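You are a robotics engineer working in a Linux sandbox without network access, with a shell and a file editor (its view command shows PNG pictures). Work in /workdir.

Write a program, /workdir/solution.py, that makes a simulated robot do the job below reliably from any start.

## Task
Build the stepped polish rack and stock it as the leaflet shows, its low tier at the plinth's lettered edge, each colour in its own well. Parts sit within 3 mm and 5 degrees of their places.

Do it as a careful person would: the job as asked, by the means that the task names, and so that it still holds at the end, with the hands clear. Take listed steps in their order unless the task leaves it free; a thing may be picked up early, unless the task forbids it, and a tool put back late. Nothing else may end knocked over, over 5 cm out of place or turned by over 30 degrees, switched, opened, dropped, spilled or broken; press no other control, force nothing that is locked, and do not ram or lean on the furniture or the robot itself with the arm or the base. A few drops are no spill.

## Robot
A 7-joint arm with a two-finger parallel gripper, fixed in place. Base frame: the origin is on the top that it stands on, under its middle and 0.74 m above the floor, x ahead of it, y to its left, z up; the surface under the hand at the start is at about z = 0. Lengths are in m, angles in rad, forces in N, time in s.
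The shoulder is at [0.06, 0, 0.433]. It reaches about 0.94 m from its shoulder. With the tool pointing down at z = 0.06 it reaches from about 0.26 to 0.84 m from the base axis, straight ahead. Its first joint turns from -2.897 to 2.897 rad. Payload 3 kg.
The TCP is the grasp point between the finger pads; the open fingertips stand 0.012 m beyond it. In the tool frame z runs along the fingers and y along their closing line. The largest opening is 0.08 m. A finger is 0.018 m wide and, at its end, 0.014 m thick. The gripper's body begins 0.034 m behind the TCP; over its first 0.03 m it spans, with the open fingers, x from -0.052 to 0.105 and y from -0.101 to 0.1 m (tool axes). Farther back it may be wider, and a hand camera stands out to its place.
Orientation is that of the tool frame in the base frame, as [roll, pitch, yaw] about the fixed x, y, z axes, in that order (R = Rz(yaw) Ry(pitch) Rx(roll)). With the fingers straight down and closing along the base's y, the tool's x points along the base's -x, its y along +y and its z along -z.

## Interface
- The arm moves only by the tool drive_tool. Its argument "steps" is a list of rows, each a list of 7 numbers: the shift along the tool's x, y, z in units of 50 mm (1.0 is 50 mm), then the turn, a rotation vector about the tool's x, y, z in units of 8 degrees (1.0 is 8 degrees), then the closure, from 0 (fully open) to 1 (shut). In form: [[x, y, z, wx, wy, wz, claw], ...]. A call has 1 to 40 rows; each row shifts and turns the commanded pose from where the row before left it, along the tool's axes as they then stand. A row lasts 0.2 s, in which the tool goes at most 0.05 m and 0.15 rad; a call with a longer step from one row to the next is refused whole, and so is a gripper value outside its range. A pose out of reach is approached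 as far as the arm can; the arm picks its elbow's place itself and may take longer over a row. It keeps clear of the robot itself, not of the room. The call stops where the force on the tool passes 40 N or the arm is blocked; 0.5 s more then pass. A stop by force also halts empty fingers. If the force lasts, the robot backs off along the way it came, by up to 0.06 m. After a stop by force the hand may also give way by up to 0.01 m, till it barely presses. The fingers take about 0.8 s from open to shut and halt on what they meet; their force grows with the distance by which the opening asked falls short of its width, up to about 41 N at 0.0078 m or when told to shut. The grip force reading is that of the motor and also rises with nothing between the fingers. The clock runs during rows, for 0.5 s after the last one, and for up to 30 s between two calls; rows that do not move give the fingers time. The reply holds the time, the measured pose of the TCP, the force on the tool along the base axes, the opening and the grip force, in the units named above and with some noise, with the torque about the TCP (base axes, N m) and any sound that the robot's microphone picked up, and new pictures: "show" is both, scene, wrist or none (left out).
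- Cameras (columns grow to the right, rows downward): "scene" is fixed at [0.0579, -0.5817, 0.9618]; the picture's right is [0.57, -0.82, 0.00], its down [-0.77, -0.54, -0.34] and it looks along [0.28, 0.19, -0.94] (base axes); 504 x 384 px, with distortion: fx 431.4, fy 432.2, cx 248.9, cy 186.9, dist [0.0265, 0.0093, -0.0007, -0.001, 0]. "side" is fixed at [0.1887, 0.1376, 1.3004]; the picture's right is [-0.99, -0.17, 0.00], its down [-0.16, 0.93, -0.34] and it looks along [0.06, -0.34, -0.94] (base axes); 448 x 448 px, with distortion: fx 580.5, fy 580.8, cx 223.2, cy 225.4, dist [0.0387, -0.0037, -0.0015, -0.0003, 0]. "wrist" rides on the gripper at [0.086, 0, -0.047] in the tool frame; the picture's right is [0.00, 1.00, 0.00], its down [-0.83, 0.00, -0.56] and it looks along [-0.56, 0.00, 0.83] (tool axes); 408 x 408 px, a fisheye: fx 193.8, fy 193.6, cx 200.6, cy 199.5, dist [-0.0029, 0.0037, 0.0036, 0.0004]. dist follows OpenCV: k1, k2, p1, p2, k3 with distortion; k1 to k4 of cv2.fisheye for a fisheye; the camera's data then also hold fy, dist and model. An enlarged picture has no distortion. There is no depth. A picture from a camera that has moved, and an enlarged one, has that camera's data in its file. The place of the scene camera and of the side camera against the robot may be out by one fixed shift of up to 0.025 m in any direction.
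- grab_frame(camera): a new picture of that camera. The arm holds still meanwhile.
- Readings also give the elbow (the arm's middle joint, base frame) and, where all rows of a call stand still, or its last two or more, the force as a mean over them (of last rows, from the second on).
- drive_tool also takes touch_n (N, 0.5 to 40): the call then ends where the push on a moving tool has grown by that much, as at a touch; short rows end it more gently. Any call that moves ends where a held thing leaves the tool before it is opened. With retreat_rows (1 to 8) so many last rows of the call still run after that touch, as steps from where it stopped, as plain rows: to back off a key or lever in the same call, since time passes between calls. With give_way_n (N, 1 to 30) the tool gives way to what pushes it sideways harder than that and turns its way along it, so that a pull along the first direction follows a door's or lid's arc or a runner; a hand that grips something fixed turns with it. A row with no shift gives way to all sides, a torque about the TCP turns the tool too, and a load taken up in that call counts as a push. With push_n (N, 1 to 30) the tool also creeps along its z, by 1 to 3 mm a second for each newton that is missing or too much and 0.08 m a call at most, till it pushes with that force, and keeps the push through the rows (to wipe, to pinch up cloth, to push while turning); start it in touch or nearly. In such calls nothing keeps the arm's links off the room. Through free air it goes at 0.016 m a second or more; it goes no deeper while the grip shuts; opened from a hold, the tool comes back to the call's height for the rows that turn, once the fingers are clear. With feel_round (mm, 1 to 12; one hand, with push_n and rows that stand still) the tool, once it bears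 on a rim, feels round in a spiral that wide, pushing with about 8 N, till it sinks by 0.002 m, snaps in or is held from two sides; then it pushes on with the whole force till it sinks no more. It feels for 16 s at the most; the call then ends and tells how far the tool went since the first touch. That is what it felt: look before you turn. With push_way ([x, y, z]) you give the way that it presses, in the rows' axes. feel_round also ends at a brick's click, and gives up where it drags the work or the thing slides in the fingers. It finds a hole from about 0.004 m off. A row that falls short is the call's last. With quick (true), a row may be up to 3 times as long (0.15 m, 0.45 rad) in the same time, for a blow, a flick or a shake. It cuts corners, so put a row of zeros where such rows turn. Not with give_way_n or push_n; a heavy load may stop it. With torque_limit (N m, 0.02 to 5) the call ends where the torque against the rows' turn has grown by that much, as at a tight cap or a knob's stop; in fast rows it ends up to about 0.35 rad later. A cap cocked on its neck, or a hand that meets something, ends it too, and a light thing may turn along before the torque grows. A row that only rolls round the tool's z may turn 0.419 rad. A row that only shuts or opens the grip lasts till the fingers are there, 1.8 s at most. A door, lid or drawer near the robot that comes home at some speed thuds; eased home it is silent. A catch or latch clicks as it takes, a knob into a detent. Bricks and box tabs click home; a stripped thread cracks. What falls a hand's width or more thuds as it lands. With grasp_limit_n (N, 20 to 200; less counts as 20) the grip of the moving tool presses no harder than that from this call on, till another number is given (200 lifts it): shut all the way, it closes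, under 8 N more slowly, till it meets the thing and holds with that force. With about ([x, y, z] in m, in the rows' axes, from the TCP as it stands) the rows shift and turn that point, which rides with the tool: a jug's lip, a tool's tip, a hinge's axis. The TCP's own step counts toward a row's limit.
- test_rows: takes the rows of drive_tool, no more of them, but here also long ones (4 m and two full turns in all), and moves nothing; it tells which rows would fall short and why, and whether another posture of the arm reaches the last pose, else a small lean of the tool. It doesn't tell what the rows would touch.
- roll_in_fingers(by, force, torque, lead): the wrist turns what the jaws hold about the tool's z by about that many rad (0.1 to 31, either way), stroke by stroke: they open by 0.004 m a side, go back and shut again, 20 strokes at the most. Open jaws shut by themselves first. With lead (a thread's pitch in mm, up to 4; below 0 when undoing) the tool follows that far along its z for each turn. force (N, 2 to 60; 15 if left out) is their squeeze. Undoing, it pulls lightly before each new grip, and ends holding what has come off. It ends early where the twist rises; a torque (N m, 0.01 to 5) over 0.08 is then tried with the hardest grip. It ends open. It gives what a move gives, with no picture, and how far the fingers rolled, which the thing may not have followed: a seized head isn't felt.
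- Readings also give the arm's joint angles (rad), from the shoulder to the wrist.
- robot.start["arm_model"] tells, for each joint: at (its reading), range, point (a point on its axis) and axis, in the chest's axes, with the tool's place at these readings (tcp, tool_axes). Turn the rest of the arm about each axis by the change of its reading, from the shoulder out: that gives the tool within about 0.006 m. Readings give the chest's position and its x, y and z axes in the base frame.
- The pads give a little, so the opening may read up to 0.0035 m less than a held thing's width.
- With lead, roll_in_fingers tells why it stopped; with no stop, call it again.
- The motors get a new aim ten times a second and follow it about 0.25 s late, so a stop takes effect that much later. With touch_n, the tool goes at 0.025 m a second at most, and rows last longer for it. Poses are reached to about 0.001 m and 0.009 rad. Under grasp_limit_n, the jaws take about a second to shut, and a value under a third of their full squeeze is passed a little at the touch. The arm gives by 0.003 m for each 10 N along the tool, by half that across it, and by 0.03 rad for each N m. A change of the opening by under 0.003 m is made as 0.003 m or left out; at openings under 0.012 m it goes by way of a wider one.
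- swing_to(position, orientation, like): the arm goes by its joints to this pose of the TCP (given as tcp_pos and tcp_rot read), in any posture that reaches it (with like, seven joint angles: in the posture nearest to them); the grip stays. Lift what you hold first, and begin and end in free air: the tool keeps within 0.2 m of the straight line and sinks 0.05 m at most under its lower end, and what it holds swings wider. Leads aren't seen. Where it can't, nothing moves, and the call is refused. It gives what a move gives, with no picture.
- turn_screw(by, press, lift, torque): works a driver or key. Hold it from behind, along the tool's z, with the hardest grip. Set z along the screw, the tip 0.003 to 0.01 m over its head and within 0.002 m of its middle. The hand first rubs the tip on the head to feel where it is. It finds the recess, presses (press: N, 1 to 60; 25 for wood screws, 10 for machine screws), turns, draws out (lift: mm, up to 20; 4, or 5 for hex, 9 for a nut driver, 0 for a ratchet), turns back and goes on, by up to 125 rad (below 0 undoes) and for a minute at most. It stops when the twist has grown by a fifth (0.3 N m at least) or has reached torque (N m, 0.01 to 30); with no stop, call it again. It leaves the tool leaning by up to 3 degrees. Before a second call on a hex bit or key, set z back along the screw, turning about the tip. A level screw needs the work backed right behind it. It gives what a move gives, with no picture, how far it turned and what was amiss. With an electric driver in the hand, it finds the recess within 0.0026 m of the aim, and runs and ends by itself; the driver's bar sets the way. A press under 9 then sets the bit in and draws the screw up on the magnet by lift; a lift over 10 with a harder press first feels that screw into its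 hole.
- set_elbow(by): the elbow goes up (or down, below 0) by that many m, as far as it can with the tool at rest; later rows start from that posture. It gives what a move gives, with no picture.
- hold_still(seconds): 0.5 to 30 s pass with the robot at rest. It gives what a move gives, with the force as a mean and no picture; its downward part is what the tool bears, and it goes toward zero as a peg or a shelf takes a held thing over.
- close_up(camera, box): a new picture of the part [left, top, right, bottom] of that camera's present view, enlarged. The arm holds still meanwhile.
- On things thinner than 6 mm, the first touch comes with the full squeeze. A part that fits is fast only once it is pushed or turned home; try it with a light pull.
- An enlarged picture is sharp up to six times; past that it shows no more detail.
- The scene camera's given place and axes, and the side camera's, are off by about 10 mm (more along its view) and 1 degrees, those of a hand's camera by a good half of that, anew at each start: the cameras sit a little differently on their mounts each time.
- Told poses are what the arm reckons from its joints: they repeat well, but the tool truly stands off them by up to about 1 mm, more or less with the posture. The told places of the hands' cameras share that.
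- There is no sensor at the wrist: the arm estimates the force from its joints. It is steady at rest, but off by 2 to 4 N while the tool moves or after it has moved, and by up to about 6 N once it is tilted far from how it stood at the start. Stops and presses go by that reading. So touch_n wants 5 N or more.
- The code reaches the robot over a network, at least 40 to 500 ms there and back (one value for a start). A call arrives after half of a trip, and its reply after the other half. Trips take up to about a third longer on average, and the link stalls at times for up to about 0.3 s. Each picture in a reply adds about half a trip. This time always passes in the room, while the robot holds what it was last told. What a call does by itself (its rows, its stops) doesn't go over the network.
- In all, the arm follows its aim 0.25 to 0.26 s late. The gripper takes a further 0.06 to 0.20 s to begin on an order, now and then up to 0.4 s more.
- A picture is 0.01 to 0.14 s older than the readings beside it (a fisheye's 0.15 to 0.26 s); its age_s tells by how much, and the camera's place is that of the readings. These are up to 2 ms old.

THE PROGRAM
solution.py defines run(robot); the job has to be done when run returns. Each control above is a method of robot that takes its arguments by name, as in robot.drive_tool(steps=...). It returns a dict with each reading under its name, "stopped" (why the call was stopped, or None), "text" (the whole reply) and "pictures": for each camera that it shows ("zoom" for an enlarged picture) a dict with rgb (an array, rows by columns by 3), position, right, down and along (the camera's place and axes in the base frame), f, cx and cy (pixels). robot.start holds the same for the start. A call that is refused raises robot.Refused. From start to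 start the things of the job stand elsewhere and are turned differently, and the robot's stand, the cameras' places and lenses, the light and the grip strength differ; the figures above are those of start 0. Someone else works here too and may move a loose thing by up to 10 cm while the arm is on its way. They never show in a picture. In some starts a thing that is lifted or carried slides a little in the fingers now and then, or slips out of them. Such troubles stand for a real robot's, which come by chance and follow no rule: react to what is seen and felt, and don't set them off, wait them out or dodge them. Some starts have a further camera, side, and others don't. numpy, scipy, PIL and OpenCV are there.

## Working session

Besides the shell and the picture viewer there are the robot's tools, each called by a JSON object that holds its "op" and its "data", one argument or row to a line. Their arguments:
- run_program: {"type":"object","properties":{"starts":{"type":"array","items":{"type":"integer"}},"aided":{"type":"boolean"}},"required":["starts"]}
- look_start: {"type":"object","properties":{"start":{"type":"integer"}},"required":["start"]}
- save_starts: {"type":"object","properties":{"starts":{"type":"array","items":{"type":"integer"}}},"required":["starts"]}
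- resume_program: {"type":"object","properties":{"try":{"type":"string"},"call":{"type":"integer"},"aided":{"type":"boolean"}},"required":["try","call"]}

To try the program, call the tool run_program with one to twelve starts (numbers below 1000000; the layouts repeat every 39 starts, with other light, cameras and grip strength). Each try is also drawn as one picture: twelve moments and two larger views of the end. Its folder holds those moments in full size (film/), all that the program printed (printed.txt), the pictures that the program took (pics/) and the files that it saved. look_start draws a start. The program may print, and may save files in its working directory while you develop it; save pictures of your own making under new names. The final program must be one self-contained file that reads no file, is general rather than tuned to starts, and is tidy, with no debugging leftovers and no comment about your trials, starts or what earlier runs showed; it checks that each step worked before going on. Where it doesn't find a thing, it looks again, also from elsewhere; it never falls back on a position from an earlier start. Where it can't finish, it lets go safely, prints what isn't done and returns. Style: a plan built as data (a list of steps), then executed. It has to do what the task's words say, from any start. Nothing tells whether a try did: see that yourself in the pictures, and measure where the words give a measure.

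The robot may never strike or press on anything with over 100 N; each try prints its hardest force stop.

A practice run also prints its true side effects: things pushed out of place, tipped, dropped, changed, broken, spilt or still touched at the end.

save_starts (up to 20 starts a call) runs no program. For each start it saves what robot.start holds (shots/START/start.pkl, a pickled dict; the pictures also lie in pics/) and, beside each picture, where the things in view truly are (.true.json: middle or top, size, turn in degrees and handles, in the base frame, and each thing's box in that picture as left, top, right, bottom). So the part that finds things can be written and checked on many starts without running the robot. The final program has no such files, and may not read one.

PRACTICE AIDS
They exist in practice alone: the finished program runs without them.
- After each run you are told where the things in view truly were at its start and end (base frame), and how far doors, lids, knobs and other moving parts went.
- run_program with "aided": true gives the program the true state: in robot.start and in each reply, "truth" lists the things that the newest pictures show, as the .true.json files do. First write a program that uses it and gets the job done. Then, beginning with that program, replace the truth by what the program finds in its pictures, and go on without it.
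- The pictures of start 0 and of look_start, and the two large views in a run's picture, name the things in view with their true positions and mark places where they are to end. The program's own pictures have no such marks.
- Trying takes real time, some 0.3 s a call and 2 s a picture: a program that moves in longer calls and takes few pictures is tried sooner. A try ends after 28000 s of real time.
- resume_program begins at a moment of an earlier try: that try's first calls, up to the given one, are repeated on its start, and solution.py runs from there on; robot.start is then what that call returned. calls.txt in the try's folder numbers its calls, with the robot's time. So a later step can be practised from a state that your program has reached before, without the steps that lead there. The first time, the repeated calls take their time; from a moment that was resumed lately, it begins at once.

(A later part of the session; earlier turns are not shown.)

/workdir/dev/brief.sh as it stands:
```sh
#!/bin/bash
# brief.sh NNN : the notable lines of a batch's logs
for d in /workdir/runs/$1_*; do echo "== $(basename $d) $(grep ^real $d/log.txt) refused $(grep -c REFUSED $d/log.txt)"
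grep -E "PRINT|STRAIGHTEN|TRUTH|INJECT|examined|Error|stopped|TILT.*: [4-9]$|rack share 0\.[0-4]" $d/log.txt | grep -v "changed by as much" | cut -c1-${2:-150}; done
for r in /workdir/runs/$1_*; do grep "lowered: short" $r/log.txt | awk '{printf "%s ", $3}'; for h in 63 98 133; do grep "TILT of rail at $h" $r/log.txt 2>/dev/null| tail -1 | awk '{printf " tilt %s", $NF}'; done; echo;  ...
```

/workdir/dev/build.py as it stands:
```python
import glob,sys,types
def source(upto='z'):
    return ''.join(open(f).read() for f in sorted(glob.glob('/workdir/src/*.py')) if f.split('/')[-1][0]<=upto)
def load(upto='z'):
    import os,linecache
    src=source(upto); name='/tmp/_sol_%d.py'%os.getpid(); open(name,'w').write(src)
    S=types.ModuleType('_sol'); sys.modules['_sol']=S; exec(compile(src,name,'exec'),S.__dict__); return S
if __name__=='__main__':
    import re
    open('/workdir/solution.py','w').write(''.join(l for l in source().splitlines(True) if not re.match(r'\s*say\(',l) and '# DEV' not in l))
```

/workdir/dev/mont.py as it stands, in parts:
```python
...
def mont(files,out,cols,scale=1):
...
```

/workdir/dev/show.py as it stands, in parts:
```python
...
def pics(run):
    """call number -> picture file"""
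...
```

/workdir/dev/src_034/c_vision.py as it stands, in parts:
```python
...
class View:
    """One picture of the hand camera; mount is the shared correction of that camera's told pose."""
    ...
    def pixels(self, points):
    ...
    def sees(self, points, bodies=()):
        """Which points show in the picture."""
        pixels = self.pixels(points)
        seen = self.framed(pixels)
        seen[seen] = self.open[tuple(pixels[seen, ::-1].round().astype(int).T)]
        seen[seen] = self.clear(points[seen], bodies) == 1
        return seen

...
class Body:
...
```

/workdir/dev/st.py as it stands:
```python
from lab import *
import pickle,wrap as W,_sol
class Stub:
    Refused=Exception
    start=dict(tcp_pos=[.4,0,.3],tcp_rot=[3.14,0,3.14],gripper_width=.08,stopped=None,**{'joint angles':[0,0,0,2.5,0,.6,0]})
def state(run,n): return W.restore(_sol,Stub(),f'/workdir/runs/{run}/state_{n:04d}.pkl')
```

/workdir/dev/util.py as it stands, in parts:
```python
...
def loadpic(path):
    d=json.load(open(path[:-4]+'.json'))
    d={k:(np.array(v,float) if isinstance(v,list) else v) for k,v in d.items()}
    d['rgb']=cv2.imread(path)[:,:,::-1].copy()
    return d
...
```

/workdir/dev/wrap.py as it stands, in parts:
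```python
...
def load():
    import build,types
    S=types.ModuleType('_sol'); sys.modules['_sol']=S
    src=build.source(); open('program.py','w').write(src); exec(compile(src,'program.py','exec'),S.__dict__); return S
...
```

{"op": "run_program", "data": {
  "starts": [162,165,166,168,170],
  "aided": true
}}

```text
start 162: the program ran to its end; ended at 844 s after 579 calls; force stops 0; side effects: none; picture: runs/038_start162/film.png
truly, at the start (base frame, m): rack plinth middle [0.305, -0.004, 0.01], turned -94.0 degrees; stepped side middle [0.39, 0.255, 0.066], turned 175.0 degrees; stepped side middle [0.44, 0.25, 0.066], turned 175.0 degrees; rack tier middle [0.189, 0.273, 0.016], turned -95.0 degrees; guard rail middle [0.383, -0.272, 0.026], turned -88.0 degrees; gel polish middle [0.124, -0.25, 0.034], turned -135.0 degrees; gel polish middle [0.347, -0.329, 0.042], turned -39.0 degrees; gel polish middle [0.258, -0.227, 0.042], turned -160.0 degrees; rack tier middle [0.263, 0.266, 0.016], turned -95.0 degrees; guard rail middle [0.418, -0.271, 0.026], turned -88.0 degrees; gel polish middle [0.27, -0.342, 0.042], turned -88.0 degrees; gel polish middle [0.194, -0.25, 0.042], turned -134.0 degrees; gel polish middle [0.326, -0.274, 0.042], turned -88.0 degrees; rack tier middle [0.336, 0.26, 0.016], turned -95.0 degrees; guard rail middle [0.453, -0.269, 0.026], turned -88.0 degrees; gel polish middle [0.255, -0.303, 0.042], turned 92.0 degrees
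truly, at the end (base frame, m): rack plinth middle [0.342, -0.006, 0.01], turned -94.0 degrees; stepped side middle [0.337, -0.091, 0.065], turned -94.0 degrees; stepped side middle [0.348, 0.079, 0.065], turned -94.0 degrees; rack tier middle [0.393, -0.009, 0.118], turned -94.0 degrees; guard rail middle [0.327, -0.004, 0.098], turned -93.0 degrees; gel polish middle [0.3, 0.045, 0.079], turned 135.0 degrees; gel polish middle [0.297, -0.003, 0.079], turned 32.0 degrees; gel polish middle [0.294, -0.05, 0.079], turned 92.0 degrees; rack tier middle [0.343, -0.005, 0.084], turned -93.0 degrees; guard rail middle [0.277, -0.001, 0.063], turned 86.0 degrees; gel polish middle [0.349, 0.042, 0.114], turned -8.0 degrees; gel polish middle [0.348, -0.006, 0.114], turned -78.0 degrees; gel polish middle [0.345, -0.052, 0.114], turned -47.0 degrees; rack tier middle [0.293, -0.002, 0.049], turned -94.0 degrees; guard rail middle [0.377, -0.008, 0.133], turned 86.0 degrees; gel polish middle [0.4, 0.038, 0.149], turned -167.0 degrees
The rack is built and stocked.

start 165: the program ran to its end; ended at 982 s after 664 calls; force stops 0; side effects: none; picture: runs/038_start165/film.png
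truly, at the start (base frame, m): rack plinth middle [0.339, -0.2, 0.01], turned -164.0 degrees; stepped side middle [0.402, 0.06, 0.066], turned -180.0 degrees; stepped side middle [0.452, 0.06, 0.066], turned -180.0 degrees; rack tier middle [0.2, 0.058, 0.016], turned -90.0 degrees; guard rail middle [0.382, -0.464, 0.026], turned -90.0 degrees; gel polish middle [0.062, -0.427, 0.034], turned 80.0 degrees; gel polish middle [0.321, -0.514, 0.042], turned -2.0 degrees; gel polish middle [0.242, -0.408, 0.042], turned 152.0 degrees; rack tier middle [0.272, 0.041, 0.016], turned 91.0 degrees; guard rail middle [0.417, -0.464, 0.026], turned -90.0 degrees; gel polish middle [0.268, -0.531, 0.042], turned -90.0 degrees; gel polish middle [0.11, -0.429, 0.014], turned -67.0 degrees; gel polish middle [0.325, -0.464, 0.042], turned -90.0 degrees; rack tier middle [0.348, 0.059, 0.016], turned -90.0 degrees; guard rail middle [0.453, -0.464, 0.026], turned -90.0 degrees; gel polish middle [0.255, -0.466, 0.042], turned 53.0 degrees
truly, at the end (base frame, m): rack plinth middle [0.339, -0.2, 0.01], turned -164.0 degrees; stepped side middle [0.421, -0.177, 0.065], turned -164.0 degrees; stepped side middle [0.258, -0.223, 0.065], turned -164.0 degrees; rack tier middle [0.353, -0.248, 0.118], turned -164.0 degrees; guard rail middle [0.32, -0.137, 0.063], turned 16.0 degrees; gel polish middle [0.372, -0.142, 0.079], turned 109.0 degrees; gel polish middle [0.326, -0.156, 0.079], turned 59.0 degrees; gel polish middle [0.282, -0.169, 0.079], turned -146.0 degrees; rack tier middle [0.325, -0.152, 0.049], turned -164.0 degrees; guard rail middle [0.335, -0.184, 0.098], turned -164.0 degrees; gel polish middle [0.386, -0.19, 0.114], turned -42.0 degrees; gel polish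 middle [0.341, -0.203, 0.114], turned 97.0 degrees; gel polish middle [0.296, -0.215, 0.114], turned -60.0 degrees; rack tier middle [0.34, -0.199, 0.084], turned -164.0 degrees; guard rail middle [0.349, -0.233, 0.133], turned -164.0 degrees; gel polish middle [0.399, -0.239, 0.149], turned 117.0 degrees
low tier: the part slipped out of the fingers
teal bottle: the part slipped out of the fingers
blue bottle: the part slipped out of the fingers
The rack is built and stocked.

start 166: the program ran to its end; ended at 1261 s after 750 calls; force stops 0; side effects: none; picture: runs/038_start166/film.png
truly, at the start (base frame, m): rack plinth middle [0.248, 0.222, 0.01], turned -48.0 degrees; stepped side middle [0.11, 0.458, 0.066], turned -137.0 degrees; stepped side middle [0.147, 0.492, 0.066], turned -137.0 degrees; rack tier middle [-0.038, 0.321, 0.016], turned -47.0 degrees; guard rail middle [0.456, 0.066, 0.026], turned -41.0 degrees; gel polish middle [0.342, -0.064, 0.042], turned -41.0 degrees; gel polish middle [0.468, -0.021, 0.042], turned -41.0 degrees; gel polish middle [0.354, -0.01, 0.042], turned 150.0 degrees; rack tier middle [0.016, 0.371, 0.016], turned -47.0 degrees; guard rail middle [0.479, 0.092, 0.026], turned -41.0 degrees; gel polish middle [0.429, -0.064, 0.042], turned -41.0 degrees; gel polish middle [0.281, -0.129, 0.034], turned 125.0 degrees; gel polish middle [0.418, 0.023, 0.042], turned -41.0 degrees; rack tier middle [0.07, 0.421, 0.016], turned -47.0 degrees; guard rail middle [0.502, 0.118, 0.026], turned -41.0 degrees; gel polish middle [0.391, -0.035, 0.042], turned -129.0 degrees
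truly, at the end (base frame, m): rack plinth middle [0.257, 0.229, 0.01], turned -48.0 degrees; stepped side middle [0.314, 0.167, 0.065], turned -48.0 degrees; stepped side middle [0.199, 0.292, 0.065], turned -48.0 degrees; rack tier middle [0.256, 0.23, 0.084], turned -47.0 degrees; guard rail middle [0.208, 0.185, 0.063], turned 132.0 degrees; gel polish middle [0.191, 0.233, 0.079], turned 17.0 degrees; gel polish middle [0.222, 0.198, 0.079], turned 13.0 degrees; gel polish middle [0.254, 0.164, 0.079], turned -134.0 degrees; rack tier middle [0.219, 0.196, 0.049], turned -48.0 degrees; guard rail middle [0.245, 0.218, 0.098], turned -47.0 degrees; gel polish middle [0.477, -0.093, 0.025], turned -125.0 degrees; gel polish middle [0.259, 0.232, 0.114], turned -159.0 degrees; gel polish middle [0.29, 0.197, 0.114], turned 4.0 degrees; rack tier middle [0.294, 0.263, 0.119], turned -48.0 degrees; guard rail middle [0.281, 0.252, 0.133], turned 132.0 degrees; gel polish middle [0.265, 0.301, 0.149], turned -102.0 degrees
low tier: the part slipped out of the fingers
green bottle: the part slipped out of the fingers
green bottle: the part is not where it was
green bottle: the part is not where it was
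green bottle: the part is not to be seen
green bottle: the part is not where it was
green bottle: the part is not where it was
green bottle: the part is not to be seen
green bottle: the part is not to be seen
Not done: green bottle

start 168: the program ran to its end; ended at 812 s after 557 calls; force stops 0; side effects: none; picture: runs/038_start168/film.png
truly, at the start (base frame, m): rack plinth middle [0.333, -0.359, 0.01], turned -90.0 degrees; stepped side middle [0.405, -0.09, 0.066], turned -180.0 degrees; stepped side middle [0.455, -0.09, 0.066], turned -180.0 degrees; rack tier middle [0.203, -0.09, 0.016], turned -90.0 degrees; guard rail middle [0.38, -0.63, 0.026], turned -90.0 degrees; gel polish middle [0.115, -0.589, 0.034], turned 164.0 degrees; gel polish middle [0.323, -0.696, 0.042], turned -90.0 degrees; gel polish middle [0.265, -0.564, 0.042], turned -90.0 degrees; rack tier middle [0.277, -0.09, 0.016], turned -90.0 degrees; guard rail middle [0.415, -0.63, 0.026], turned -90.0 degrees; gel polish middle [0.265, -0.696, 0.042], turned -90.0 degrees; gel polish middle [0.207, -0.564, 0.042], turned -90.0 degrees; gel polish middle [0.323, -0.63, 0.042], turned -90.0 degrees; rack tier middle [0.351, -0.09, 0.016], turned -90.0 degrees; guard rail middle [0.45, -0.63, 0.026], turned -90.0 degrees; gel polish middle [0.276, -0.619, 0.042], turned 16.0 degrees
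truly, at the end (base frame, m): rack plinth middle [0.333, -0.359, 0.01], turned -90.0 degrees; stepped side middle [0.333, -0.274, 0.065], turned -90.0 degrees; stepped side middle [0.334, -0.444, 0.065], turned -90.0 degrees; rack tier middle [0.384, -0.359, 0.118], turned -90.0 degrees; guard rail middle [0.368, -0.36, 0.133], turned -90.0 degrees; gel polish middle [0.288, -0.313, 0.079], turned 120.0 degrees; gel polish middle [0.287, -0.36, 0.079], turned -74.0 degrees; gel polish middle [0.288, -0.407, 0.079], turned -45.0 degrees; rack tier middle [0.334, -0.36, 0.084], turned -90.0 degrees; guard rail middle [0.318, -0.36, 0.098], turned -90.0 degrees; gel polish middle [0.337, -0.313, 0.114], turned -63.0 degrees; gel polish middle [0.338, -0.36, 0.114], turned -60.0 degrees; gel polish middle [0.339, -0.407, 0.114], turned -46.0 degrees; rack tier middle [0.284, -0.36, 0.049], turned -90.0 degrees; guard rail middle [0.268, -0.36, 0.063], turned -90.0 degrees; gel polish middle [0.387, -0.313, 0.149], turned 79.0 degrees
green bottle: the part is not where it was
pink bottle: there is no clear way for the arm
The rack is built and stocked.

start 170: the program ran to its end; ended at 696 s after 501 calls; force stops 0; side effects: none; picture: runs/038_start170/film.png
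truly, at the start (base frame, m): rack plinth middle [0.361, -0.115, 0.01], turned 172.0 degrees; stepped side middle [0.405, 0.157, 0.066], turned -179.0 degrees; stepped side middle [0.455, 0.158, 0.066], turned -179.0 degrees; rack tier middle [0.203, 0.153, 0.016], turned -89.0 degrees; guard rail middle [0.38, -0.38, 0.026], turned -90.0 degrees; gel polish middle [0.099, -0.337, 0.034], turned -130.0 degrees; gel polish middle [0.31, -0.471, 0.042], turned 97.0 degrees; gel polish middle [0.265, -0.314, 0.042], turned -90.0 degrees; rack tier middle [0.277, 0.155, 0.016], turned -89.0 degrees; guard rail middle [0.415, -0.38, 0.026], turned -90.0 degrees; gel polish middle [0.232, -0.471, 0.042], turned 154.0 degrees; gel polish middle [0.189, -0.327, 0.042], turned 58.0 degrees; gel polish middle [0.336, -0.405, 0.042], turned -29.0 degrees; rack tier middle [0.351, 0.156, 0.016], turned -89.0 degrees; guard rail middle [0.45, -0.38, 0.026], turned -90.0 degrees; gel polish middle [0.276, -0.387, 0.042], turned -59.0 degrees
truly, at the end (base frame, m): rack plinth middle [0.361, -0.115, 0.01], turned 172.0 degrees; stepped side middle [0.445, -0.126, 0.065], turned 172.0 degrees; stepped side middle [0.277, -0.103, 0.065], turned 172.0 degrees; rack tier middle [0.355, -0.164, 0.118], turned 172.0 degrees; guard rail middle [0.364, -0.098, 0.098], turned 173.0 degrees; gel polish middle [0.415, -0.075, 0.079], turned 87.0 degrees; gel polish middle [0.367, -0.068, 0.079], turned 164.0 degrees; gel polish middle [0.322, -0.062, 0.079], turned 112.0 degrees; rack tier middle [0.362, -0.114, 0.084], turned 172.0 degrees; guard rail middle [0.37, -0.049, 0.063], turned -8.0 degrees; gel polish middle [0.408, -0.124, 0.114], turned 104.0 degrees; gel polish middle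 [0.361, -0.118, 0.114], turned 143.0 degrees; gel polish middle [0.314, -0.112, 0.114], turned -14.0 degrees; rack tier middle [0.368, -0.065, 0.049], turned 172.0 degrees; guard rail middle [0.358, -0.148, 0.133], turned 172.0 degrees; gel polish middle [0.401, -0.174, 0.149], turned 7.0 degrees
The rack is built and stocked.
```

```bash
cd /workdir; dev/brief.sh 038 170
```

```text
== 038_start162 real 1163 s, cpu 174, rss 689 MB, clock 844, calls 572 refused 7
   STRAIGHTEN
   STRAIGHTEN
PRINT The rack is built and stocked.
== 038_start165 real 1344 s, cpu 204, rss 680 MB, clock 982, calls 663 refused 1
   #91 drive_tool t=213 F=[-0.4, -0.2, 0.2] w=0.0312 stopped in row 2: the held thing left the tool; the commanded pose is now the me at [0.348, 0.0633, 0.0833] []
PRINT low tier: the part slipped out of the fingers
   STRAIGHTEN
   STRAIGHTEN
   STRAIGHTEN
   #448 drive_tool t=663 F=[-1.1, -0.4, 0.0] w=0.0 stopped in row 11: the held thing left the tool; the commanded pose is now the m at [0.2288, 0.0628, 0.1528] ['heard: t
PRINT teal bottle: the part slipped out of the fingers
   TRUTH gel polish [256.  97.  22.] yaw -39.0 tilt 90 [0.002, 0.042] nearest known 1 mm
   #526 drive_tool t=786 F=[0.2, -0.4, -0.8] w=0.0 stopped in row 2: the held thing left the tool; the commanded pose is now the me at [0.326, -0.4643, 0.1242] []
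PRINT blue bottle: the part slipped out of the fingers
   examined [ 328.59 -466.13   42.48] [0. 0. 1.] 0.80 518
PRINT The rack is built and stocked.
== 038_start166 real 1756 s, cpu 417, rss 694 MB, clock 1261, calls 749 refused 1
   #89 drive_tool t=202 F=[-1.6, 1.2, 0.7] w=0.0 stopped in row 1: the held thing left the tool; the commanded pose is now the me at [0.0742, 0.4238, 0.0908] []
PRINT low tier: the part slipped out of the fingers
   #411 drive_tool t=572 F=[-1.7, 0.4, 0.3] w=0.0 stopped in row 6: the held thing left the tool; the commanded pose is now the me at [0.4296, -0.0645, 0.2045] []
PRINT green bottle: the part slipped out of the fingers
   TRUTH gel polish [477. -93.  25.] yaw -125.0 tilt 90 [0.008, 0.041] nearest known 3 mm
PRINT green bottle: the part is not where it was
   TRUTH gel polish [477. -93.  25.] yaw -125.0 tilt 90 [0.008, 0.041] nearest known 3 mm
PRINT green bottle: the part is not where it was
   examined [475.49 -93.28  24.72] [-0.03  1.    0.02] 0.70 498
   examined [475.48 -93.17  24.66] [0.09 1.   0.02] 0.69 505
   examined [573.7  157.51  87.9 ] [-0.04  0.83  0.55] 0.35 465
   TRUTH gel polish [477. -93.  25.] yaw -125.0 tilt 90 [0.008, 0.041] nearest known 95 mm
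PRINT green bottle: the part is not to be seen
PRINT green bottle: the part is not where it was
   TRUTH gel polish [477. -93.  25.] yaw -125.0 tilt 90 [0.008, 0.041] nearest known 3 mm
PRINT green bottle: the part is not where it was
   examined [475.84 -93.56  24.99] [-0.07  1.    0.01] 0.74 507
   examined [475.86 -93.48  24.62] [0.05 1.   0.01] 0.75 481
   examined [570.79 149.55  92.76] [0.21 0.33 0.92] 0.33 522
   TRUTH gel polish [477. -93.  25.] yaw -125.0 tilt 90 [0.008, 0.041] nearest known 344 mm
PRINT green bottle: the part is not to be seen
   examined [476.09 -93.57  24.53] [-0.13  0.99  0.01] 0.75 507
   examined [476.17 -93.6   24.51] [0.04 1.   0.01] 0.74 483
   examined [572.77 144.59  63.72] [ 0.06  0.55 -0.83] 0.34 340
   TRUTH gel polish [477. -93.  25.] yaw -125.0 tilt 90 [0.008, 0.041] nearest known 344 mm
PRINT green bottle: the part is not to be seen
PRINT Not done: green bottle
== 038_start168 real 1175 s, cpu 197, rss 681 MB, clock 812, calls 557 refused 0
PRINT green bottle: the part is not where it was
   examined [ 265.08 -696.04   42.02] [0. 0. 1.] 0.78 535
PRINT pink bottle: there is no clear way for the arm
PRINT The rack is built and stocked.
== 038_start170 real 1008 s, cpu 154, rss 684 MB, clock 696, calls 499 refused 2
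PRINT The rack is built and stocked.
1.2 1.0 -0.0 0.3 0.5 0.2 -0.6 -0.6 0.8 -0.8 -0.9 0.2 -0.3 -0.5 0.2 0.1 -0.3  tilt 0 tilt 0 tilt 0
0.9 1.2 0.4 0.6 0.1 4.8 -0.4 -0.3 -0.3 0.1 1.5 -0.3 -1.3 0.3 0.5 1.0 0.3 0.0  tilt 0 tilt 0 tilt 0
0.8 1.0 0.1 0.6 -0.8 3.8 1.9 -0.1 -2.0 0.2 0.2 0.5 0.2 -0.2 1.1 0.4 -0.7  tilt 0 tilt 0 tilt 0
0.6 0.8 0.3 0.2 0.4 1.0 -0.1 -0.3 -0.4 0.1 0.2 -1.1 -0.6 -0.2 -0.2 16.1 0.5 0.6  tilt 0 tilt 0 tilt 0
0.7 1.4 0.6 0.6 0.3 -0.1 -0.3 -0.3 0.1 0.4 0.3 -0.2 0.0 -0.7 0.3 0.1 0.1  tilt 0 tilt 0 tilt 0
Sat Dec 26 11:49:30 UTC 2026
```

```bash
cd /workdir; grep -v -E "fit (fitted|refitted|seated|rummage|half)|review" runs/038_start166/log.txt | grep -A42 "green bottle: the part slipped" | cut -c1-200; grep -B5 "confirm.*" runs/038_start166/log.txt | grep -A6 "refitted #4[34]" | cut -c1-150 | head -30
```

```text
PRINT green bottle: the part slipped out of the fingers
STEP green bottle #411 t=572
   TRUTH gel polish [477. -93.  25.] yaw -125.0 tilt 90 [0.008, 0.041] nearest known 3 mm
STEP green bottle #420 t=586
   fit fit_rack #428: plinth [ 0.2 -0.1  0.7 -0.1 -0.1  3.5] 0.53 0.60 0.43 0.55 0.97 0.91 
   rack share 0.76 of 3010
   seated? yellow bottle [-0.53  0.03 -0.35  0.57 -9.82 -0.34] 0.73 328
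   seated? orange bottle [ 0.05  0.42 -0.42 10.16 -1.   -1.08] 0.82 428
   seated? red bottle [  0.58   0.31  -0.12   2.62 -20.78  -5.27] 0.73 360
   seated? rail of the top tier [  0.15  -0.88  -0.91 -44.66   0.37  -3.51] 0.95 219
   seated? rail of the middle tier [  0.42  -1.11  -1.47 -43.62  -8.83  -0.28] 0.90 532
   seated? rail of the low tier [ -0.17   0.49  -0.52   7.2  -19.34  -4.7 ] 0.80 424
STEP green bottle #428 t=597
  take #428 t=597 bottle green [475.82 -93.52  22.15] w 15 tool z [-0.18 -0.86 -0.47] at [ 1.23  5.81 55.63] cost 3.5 0.5 [-0.24  0.64 -0.    2.12 -0.01  0.91 -2.72]
   confirm [-5.43  3.16  0.59] 0.29 0.00
PRINT green bottle: the part is not where it was
STEP green bottle #435 t=623
   TRUTH gel polish [477. -93.  25.] yaw -125.0 tilt 90 [0.008, 0.041] nearest known 3 mm
STEP green bottle #446 t=642
  take #446 t=642 bottle green [475.13 -93.19  22.22] w 15 tool z [-0.18 -0.86 -0.47] at [ 1.23  5.81 55.63] cost 2.9 0.5 [-0.23  0.64 -0.    2.12 -0.    0.91 -2.72]
   confirm [-3.98  2.99  0.55] 0.26 0.00
PRINT green bottle: the part is not where it was
STEP green bottle #452 t=665
   guesses [(array([475., -93.,  25.]), np.float64(0.73), 364), (array([476., -93.,  25.]), np.float64(0.72), 363), (array([475., -93.,  25.]), np.float64(0.72), 363), (array([476., -93.,  24.]), np.f
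   fit examine #471: bottle [ -0.    0.2  -0.2   1.4   9.9 -14.4] 0.71 
   fit examine #471: bottle [ -0.1   0.2   0.1  -2.9   3.6 -14.6] 0.71 
   fit examine #471: bottle [  0.1   0.   -0.  -34.7   2.1 -18.2] 0.70 
   fit examine #471: bottle [ -0.2   0.2   0.4  -7.1   0.7 -14.6] 0.71 
   fit examine #471: bottle [ -0.    0.1   0.2 -33.    0.5 -17.3] 0.72 
   fit examine #471: bottle [ -0.1   0.2  -0.4   8.3  61.9 -11.5] 0.72 
   fit examine #471: bottle [ -0.    0.1   0.4 -32.8   0.5 -17.1] 0.71 
   fit examine #471: bottle [ -0.1   0.2  -0.7  14.9  72.7 -13.2] 0.71 
   examined [475.49 -93.28  24.72] [-0.03  1.    0.02] 0.70 498
   guesses [(array([238., 256., 116.]), np.float64(0.25), 110), (array([240., 275., 116.]), np.float64(0.22), 62), (array([216., 256., 118.]), np.float64(0.17), 120), (array([218., 275., 116.]), np.fl
   guesses [(array([475., -94.,  25.]), np.float64(0.75), 588), (array([475., -94.,  25.]), np.float64(0.75), 589), (array([475., -93.,  25.]), np.float64(0.74), 588), (array([475., -94.,  25.]), np.f
   fit examine #491: bottle [  0.2   0.3  -0.   94.6 -61.8  -9.3] 0.71 
   fit examine #491: bottle [  0.2   0.3  -0.2  96.6 -37.2  -5.2] 0.70 
   fit examine #491: bottle [  0.2   0.3  -0.4 101.  -33.4  -5.3] 0.71 
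   fit examine #491: bottle [  0.1   0.4  -0.3 103.9 -28.3  -4.3] 0.71 
   fit examine #491: bottle [  0.2   0.3  -0.6 100.7 -28.5  -6.8] 0.71 
   fit examine #491: bottle [  0.1   0.3  -0.7 109.1 -19.9  -5.5] 0.71 
   fit examine #491: bottle [  0.1   0.3  -0.6 109.7 -25.5  -5. ] 0.71 
   fit examine #491: bottle [ -0.    0.4  -0.6 121.6 -17.9  -3.5] 0.71 
   fit refitted #435: bottle [ -1.2   1.3   0.   -0.   -0.  -41.4] 0.22 
   fit refitted #435: bottle [ -5.6   2.8   0.7   0.2   0.3 -42.7] 0.29 
   confirm [-5.43  3.16  0.59] 0.29 0.00
--
   TRUTH gel polish [477. -93.  25.] yaw -125.0 tilt 90 [0.008, 0.041] nearest known 3 mm
STEP green bottle #446 t=642
  take #446 t=642 bottle green [475.13 -93.19  22.22] w 15 tool z [-0.18 -0.86 -0.47] at [ 1.23  5.81 55.63] cost 2.9 0.5 [-0.23  0.64 -0.    2.12 -0.
   fit refitted #452: bottle [ -2.3   0.3   0.1  -0.   -0.  -20.9] 0.19 
```

```bash
cd /workdir/dev; rm -f ../view/a.png; OMP_NUM_THREADS=1 python3 show.py 038_start166 2 435:refitted p414 p470; awk '$1>=411 && $1<=472' ../runs/038_start166/calls.txt | grep -E "grab|close" | tr '\n' ';'
```

```text
414 575.7 s grab_frame;417 580.7 s grab_frame;420 585.8 s grab_frame;423 594.4 s grab_frame;424 594.5 s close_up;427 597.3 s grab_frame;428 597.4 s close_up;434 623.1 s grab_frame;435 623.2 s close_up;440 630.9 s grab_frame;443 637.4 s grab_frame;446 642.0 s grab_frame;451 664.9 s grab_frame;452 665.0 s close_up;457 676.3 s grab_frame;460 681.3 s grab_frame;463 685.9 s grab_frame;466 708.9 s grab_frame;467 709.0 s close_up;470 715.5 s grab_frame;471 715.6 s close_up;
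```

View /workdir/view/a.png

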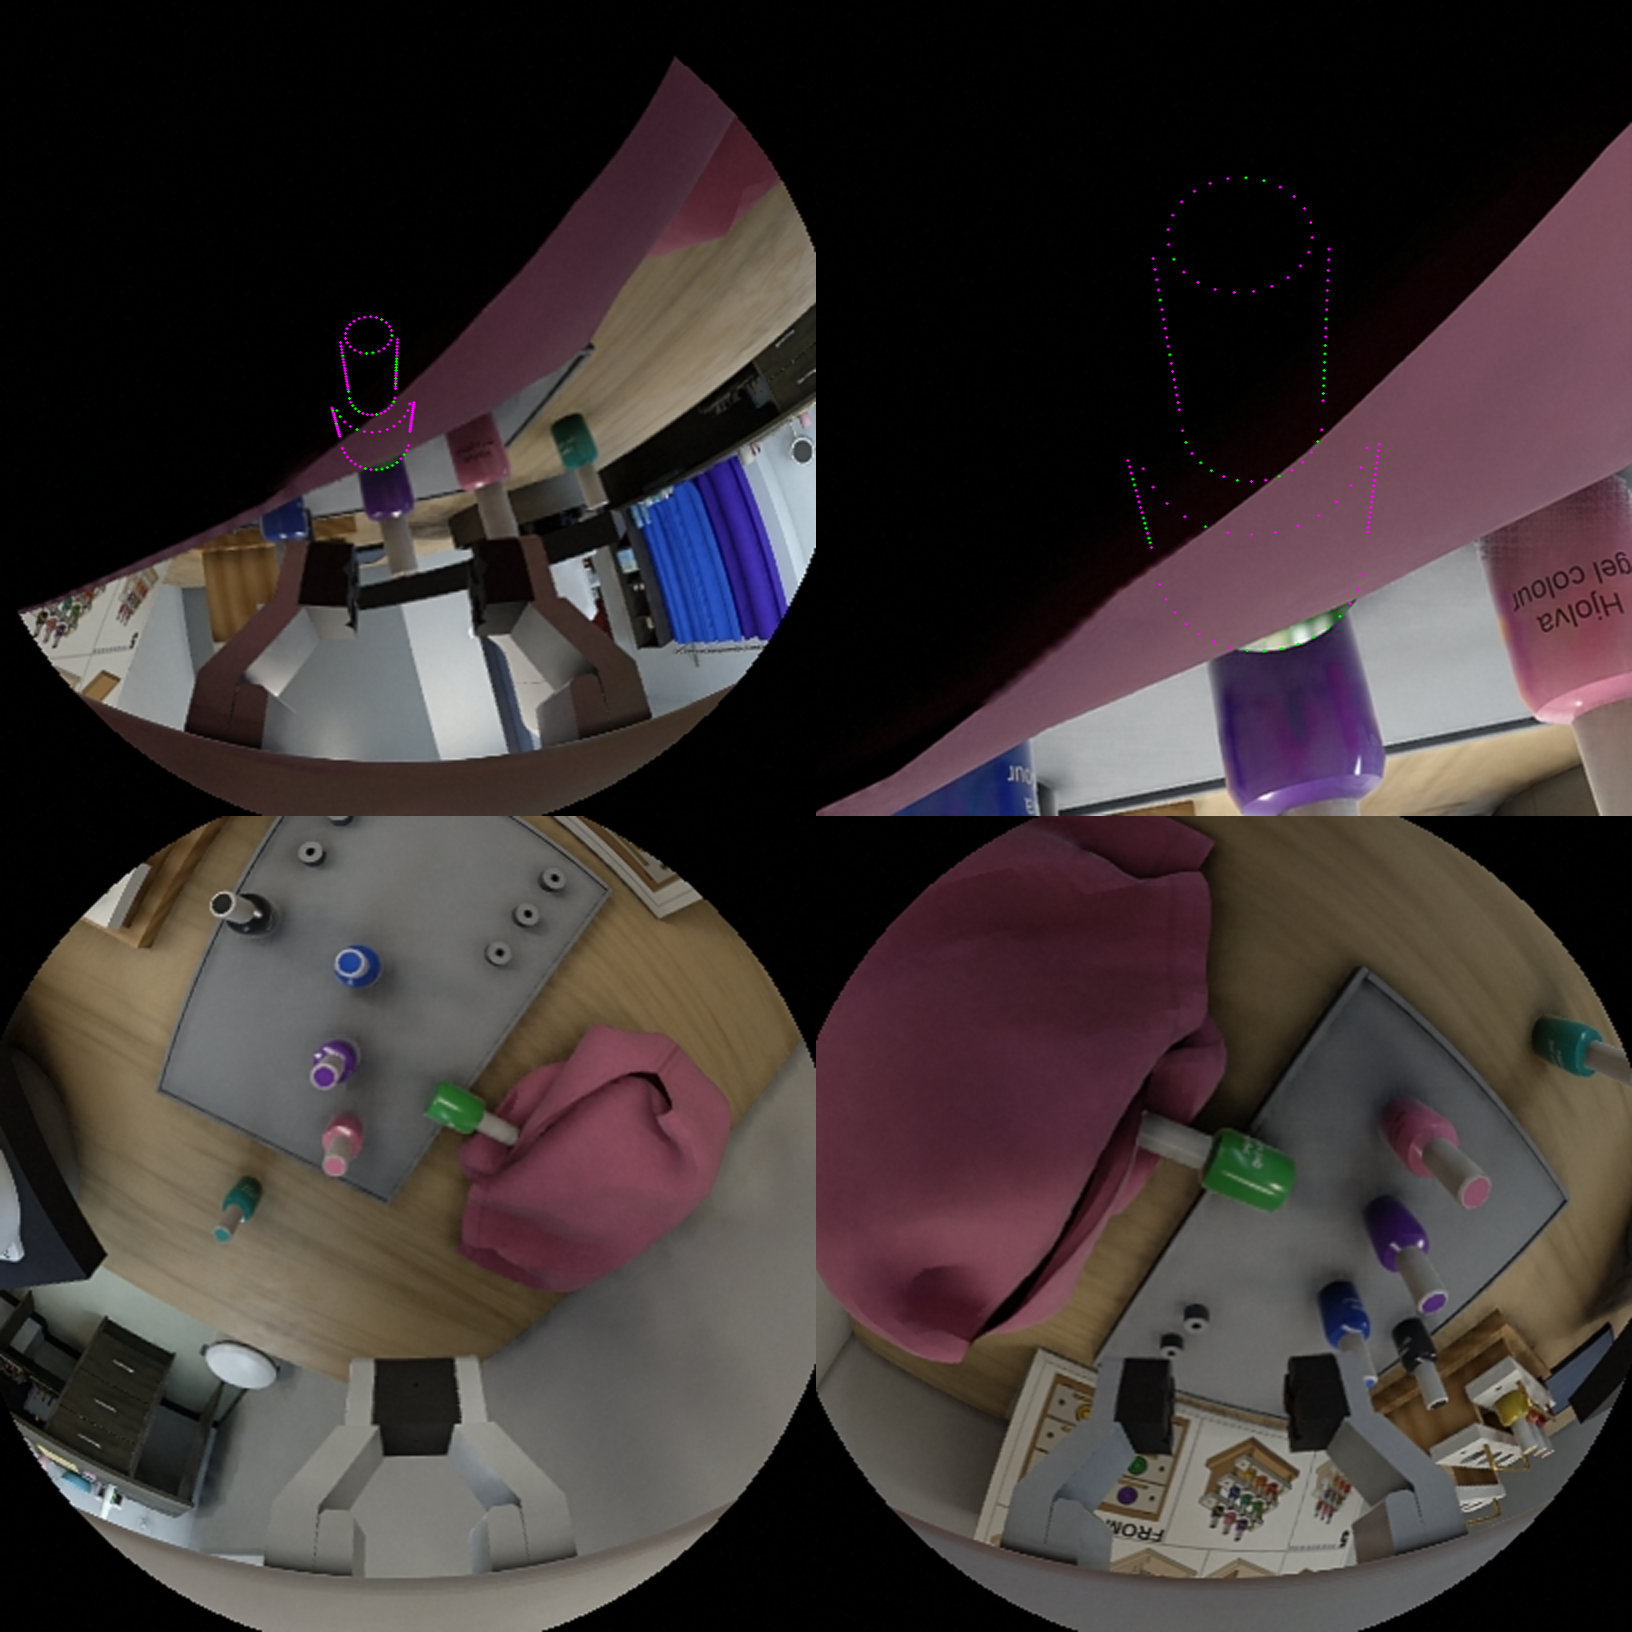

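```bash
cd /workdir/dev; ls ../shots | tr '\n' ' '; ls ../shots/0 ../shots/0/pics; python3 - <<'EOF'
from lab import *
ims=[]
for s in range(0,39):
    f=glob.glob(f'/workdir/shots/{s}/pics/*scene.png')
    if f: ims.append(cv2.putText(cv2.imread(f[0]),str(s),(5,30),0,1,(0,255,255),2))
print(len(ims)); mont(ims[:20],'/workdir/view/a.png',4,.8)
EOF
```

```text
0 1 10 11 12 13 14 15 16 17 18 19 2 20 21 22 23 24 25 26 27 28 29 3 30 31 32 33 34 35 36 37 38 39 4 5 6 7 8 9 ../shots/0:
pics
start.pkl

../shots/0/pics:
000_scene.json
000_scene.png
000_scene.true.json
000_side.json
000_side.png
000_side.true.json
000_wrist.json
000_wrist.png
000_wrist.true.json
39
```

View /workdir/view/a.png

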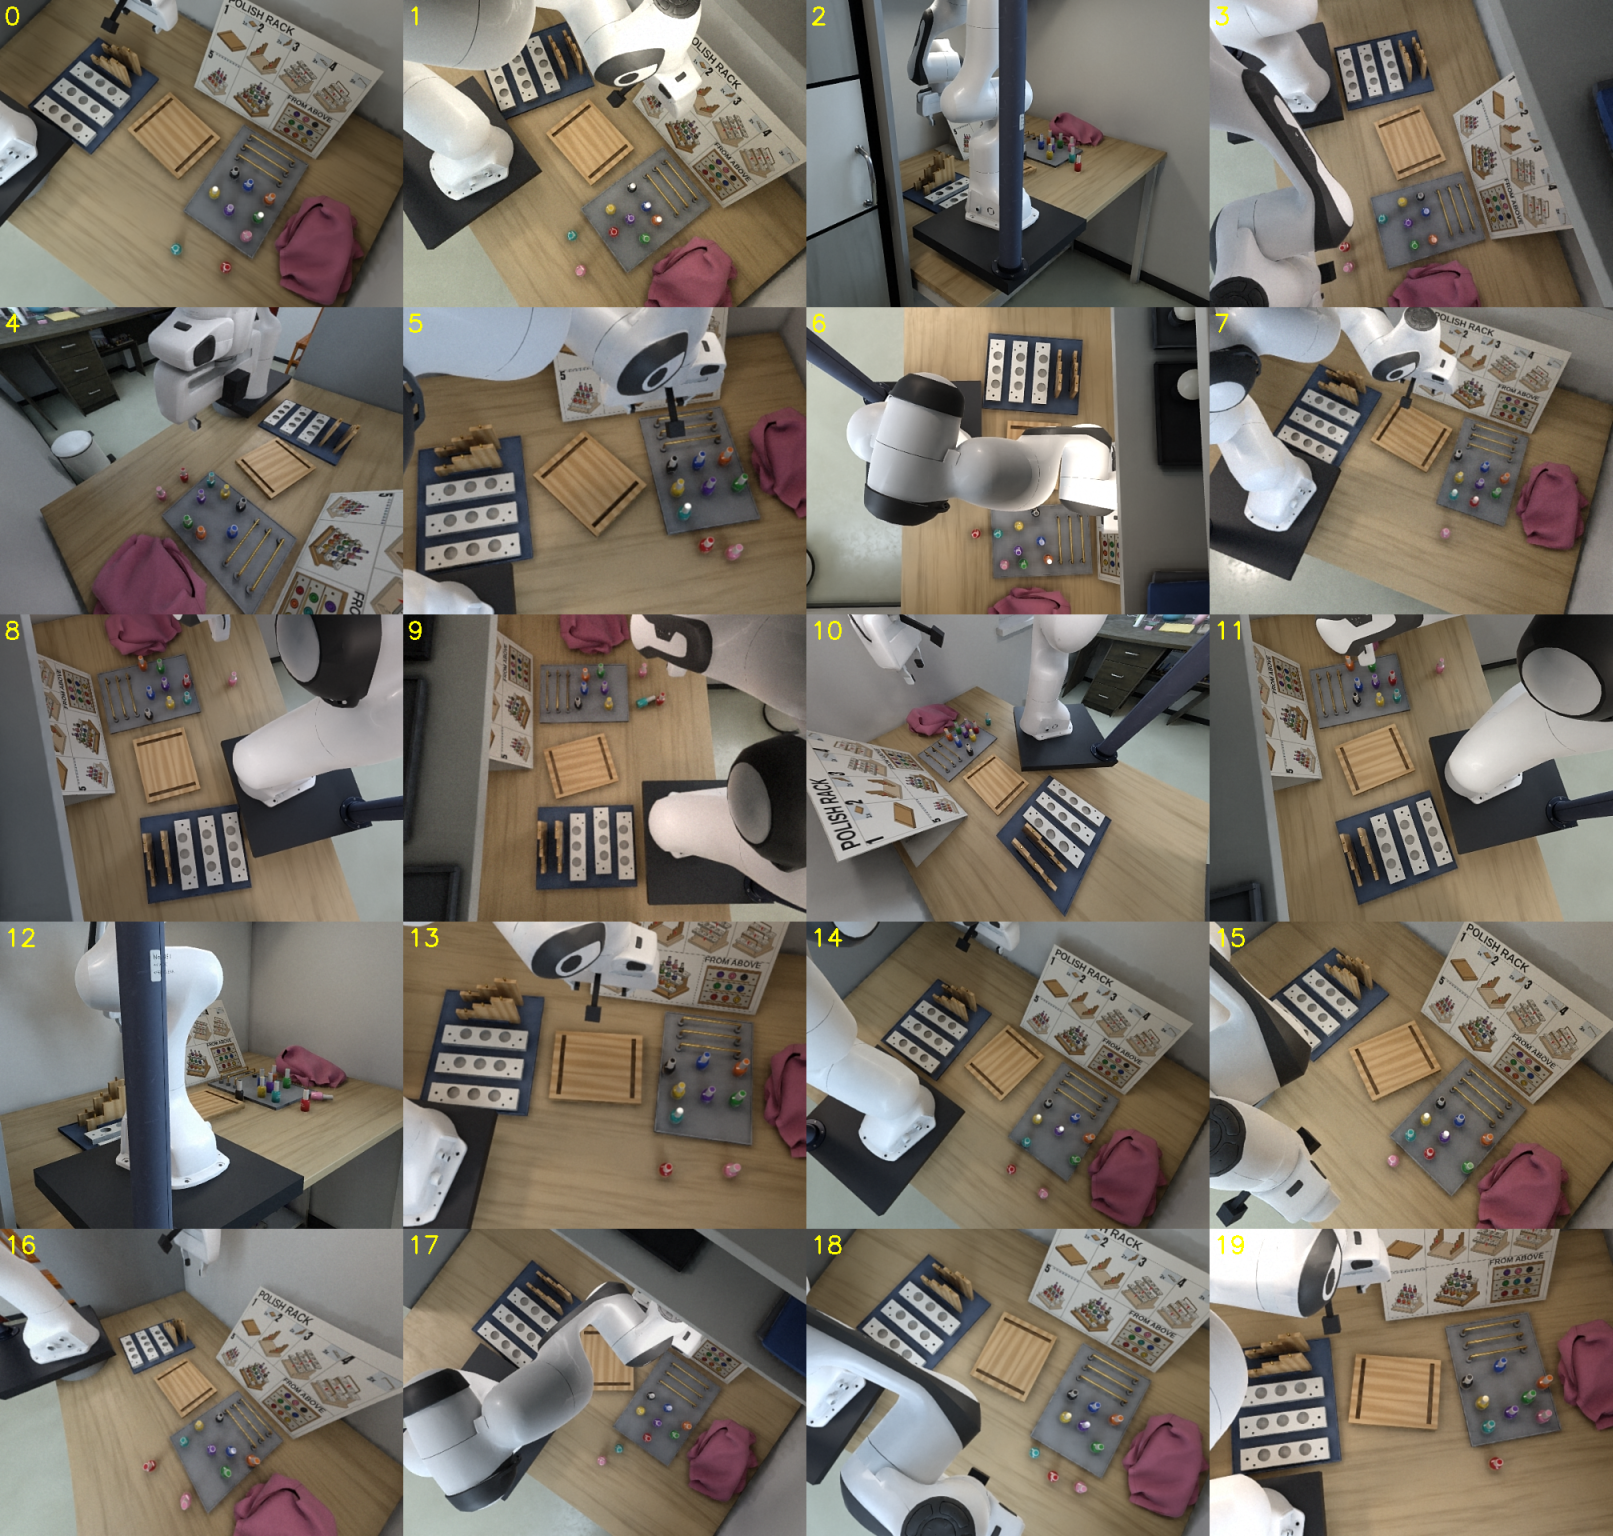

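```bash
cd /workdir/dev; cat > t87.py <<'EOF'
from show import *
import st
run='038_start166'
d=pickle.load(open(f'/workdir/runs/{run}/state_0411.pkl','rb'))
M=Body(None,d['mount']); white=d['white']
V=[View(loadpic(pics(run)[n]),.0,M) for n in (414,417,420,440,443,446,466,470)]
def hs(v):
    rgb=v.image/white; r,g,b=np.moveaxis(np.log(rgb+.03),-1,0); a,bb=(r-g)/2**.5,(r+g-2*b)/6**.5
    return np.arctan2(bb,a)/DEG,np.hypot(a,bb),(r+g+b)/3
h,s,l=hs(V[0]); print([np.percentile(x[150:200,270:340],[5,50,95]) for x in (h,s,l)])
xs,ys=np.arange(.4,.72,.005),np.arange(-.32,.0,.005)
ims=[]
for z in (0.01,.03,.05,.07,.09,.11):
    P=np.stack(np.meshgrid(xs,ys,[z],indexing='ij'),-1)[:,:,0]
    ok=np.ones(P.shape[:2],bool); n=np.zeros(P.shape[:2])
    for v in V:
        h,s,l=hs(v); m=((np.abs(h+3)<22)&(s>.25)|(l<-2.2)).astype(np.float32)
        px=v.pixels(P); seen=v.sees(P.reshape(-1,3)).reshape(ok.shape)
        ok&=~seen|(cv2.remap(m,px.astype(np.float32),None,cv2.INTER_LINEAR)>.5); n+=seen
    ok&=n>2; i=np.argwhere(ok)
    print(z,ok.sum()*25,'mm2',len(i) and (xs[i[:,0]].mean().round(3),ys[i[:,1]].mean().round(3)))
EOF
OMP_NUM_THREADS=1 python3 t87.py; python3 - <<'EOF'
import pickle
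C=pickle.load(open('/workdir/runs/038_start166/calls.pkl','rb'))
for n,name,d in C:
    if 429<=n<=438: print(n,name,d['clock'],d['tcp_pos'],d['tcp_rot'],d['force'],d['stopped'])
EOF
```

```text
[array([3.56, 6.26, 8.78]), array([0.35, 0.4 , 0.48]), array([-0.94, -0.57, -0.48])]
0.01 48675 mm2 (np.float64(0.591), np.float64(-0.169))
0.03 41625 mm2 (np.float64(0.584), np.float64(-0.158))
0.05 33125 mm2 (np.float64(0.578), np.float64(-0.146))
0.07 24225 mm2 (np.float64(0.571), np.float64(-0.136))
0.09 15175 mm2 (np.float64(0.563), np.float64(-0.126))
0.11 6825 mm2 (np.float64(0.546), np.float64(-0.121))
429 drive_tool 613.6 [0.2728, 0.1727, 0.2163] [-3.14, -0.347, -2.443] [1.1, 2.3, 0.8] None
430 drive_tool 616.0 [0.2728, 0.1726, 0.2666] [-3.14, -0.345, -2.443] [0.3, 2.3, 0.4] None
431 swing_to 620.4 [0.4942, -0.1047, 0.1364] [2.904, 0.476, -0.71] [0.8, 2.1, 1.6] None
432 drive_tool 621.9 [0.4941, -0.1045, 0.0869] [2.902, 0.476, -0.712] [0.8, 2.5, 2.6] None
433 hold_still 623.0 [0.4943, -0.1046, 0.0871] [2.902, 0.475, -0.712] [0.7, 2.5, 2.6] None
436 drive_tool 625.9 [0.4935, -0.1042, 0.1371] [2.904, 0.475, -0.712] [-1.3, 2.5, 1.8] None
437 swing_to 628.2 [0.3999, -0.0077, 0.2947] [-3.14, 0.0, 0.004] [0.5, -0.1, 0.7] None
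438 drive_tool 629.8 [0.4001, -0.0077, 0.245] [-3.14, 0.002, 0.002] [0.3, 1.3, 2.0] None
```

```bash
cd /workdir && ls && wc -l src/* && cp -r src dev/src_038 && ls runs | tail -8
```

```text
dev
pics
runs
shots
solution.py
src
start0
view
   117 src/a_geometry.py
   256 src/b_shapes.py
   288 src/c_vision.py
   137 src/d_finding.py
   215 src/e_arm.py
   116 src/f_control.py
   198 src/g_plan.py
   273 src/h_bench.py
   246 src/i_routes.py
   288 src/j_scout.py
   306 src/k_job.py
  2440 total
037_start159
037_start160
037_start161
038_start162
038_start165
038_start166
038_start168
038_start170
```

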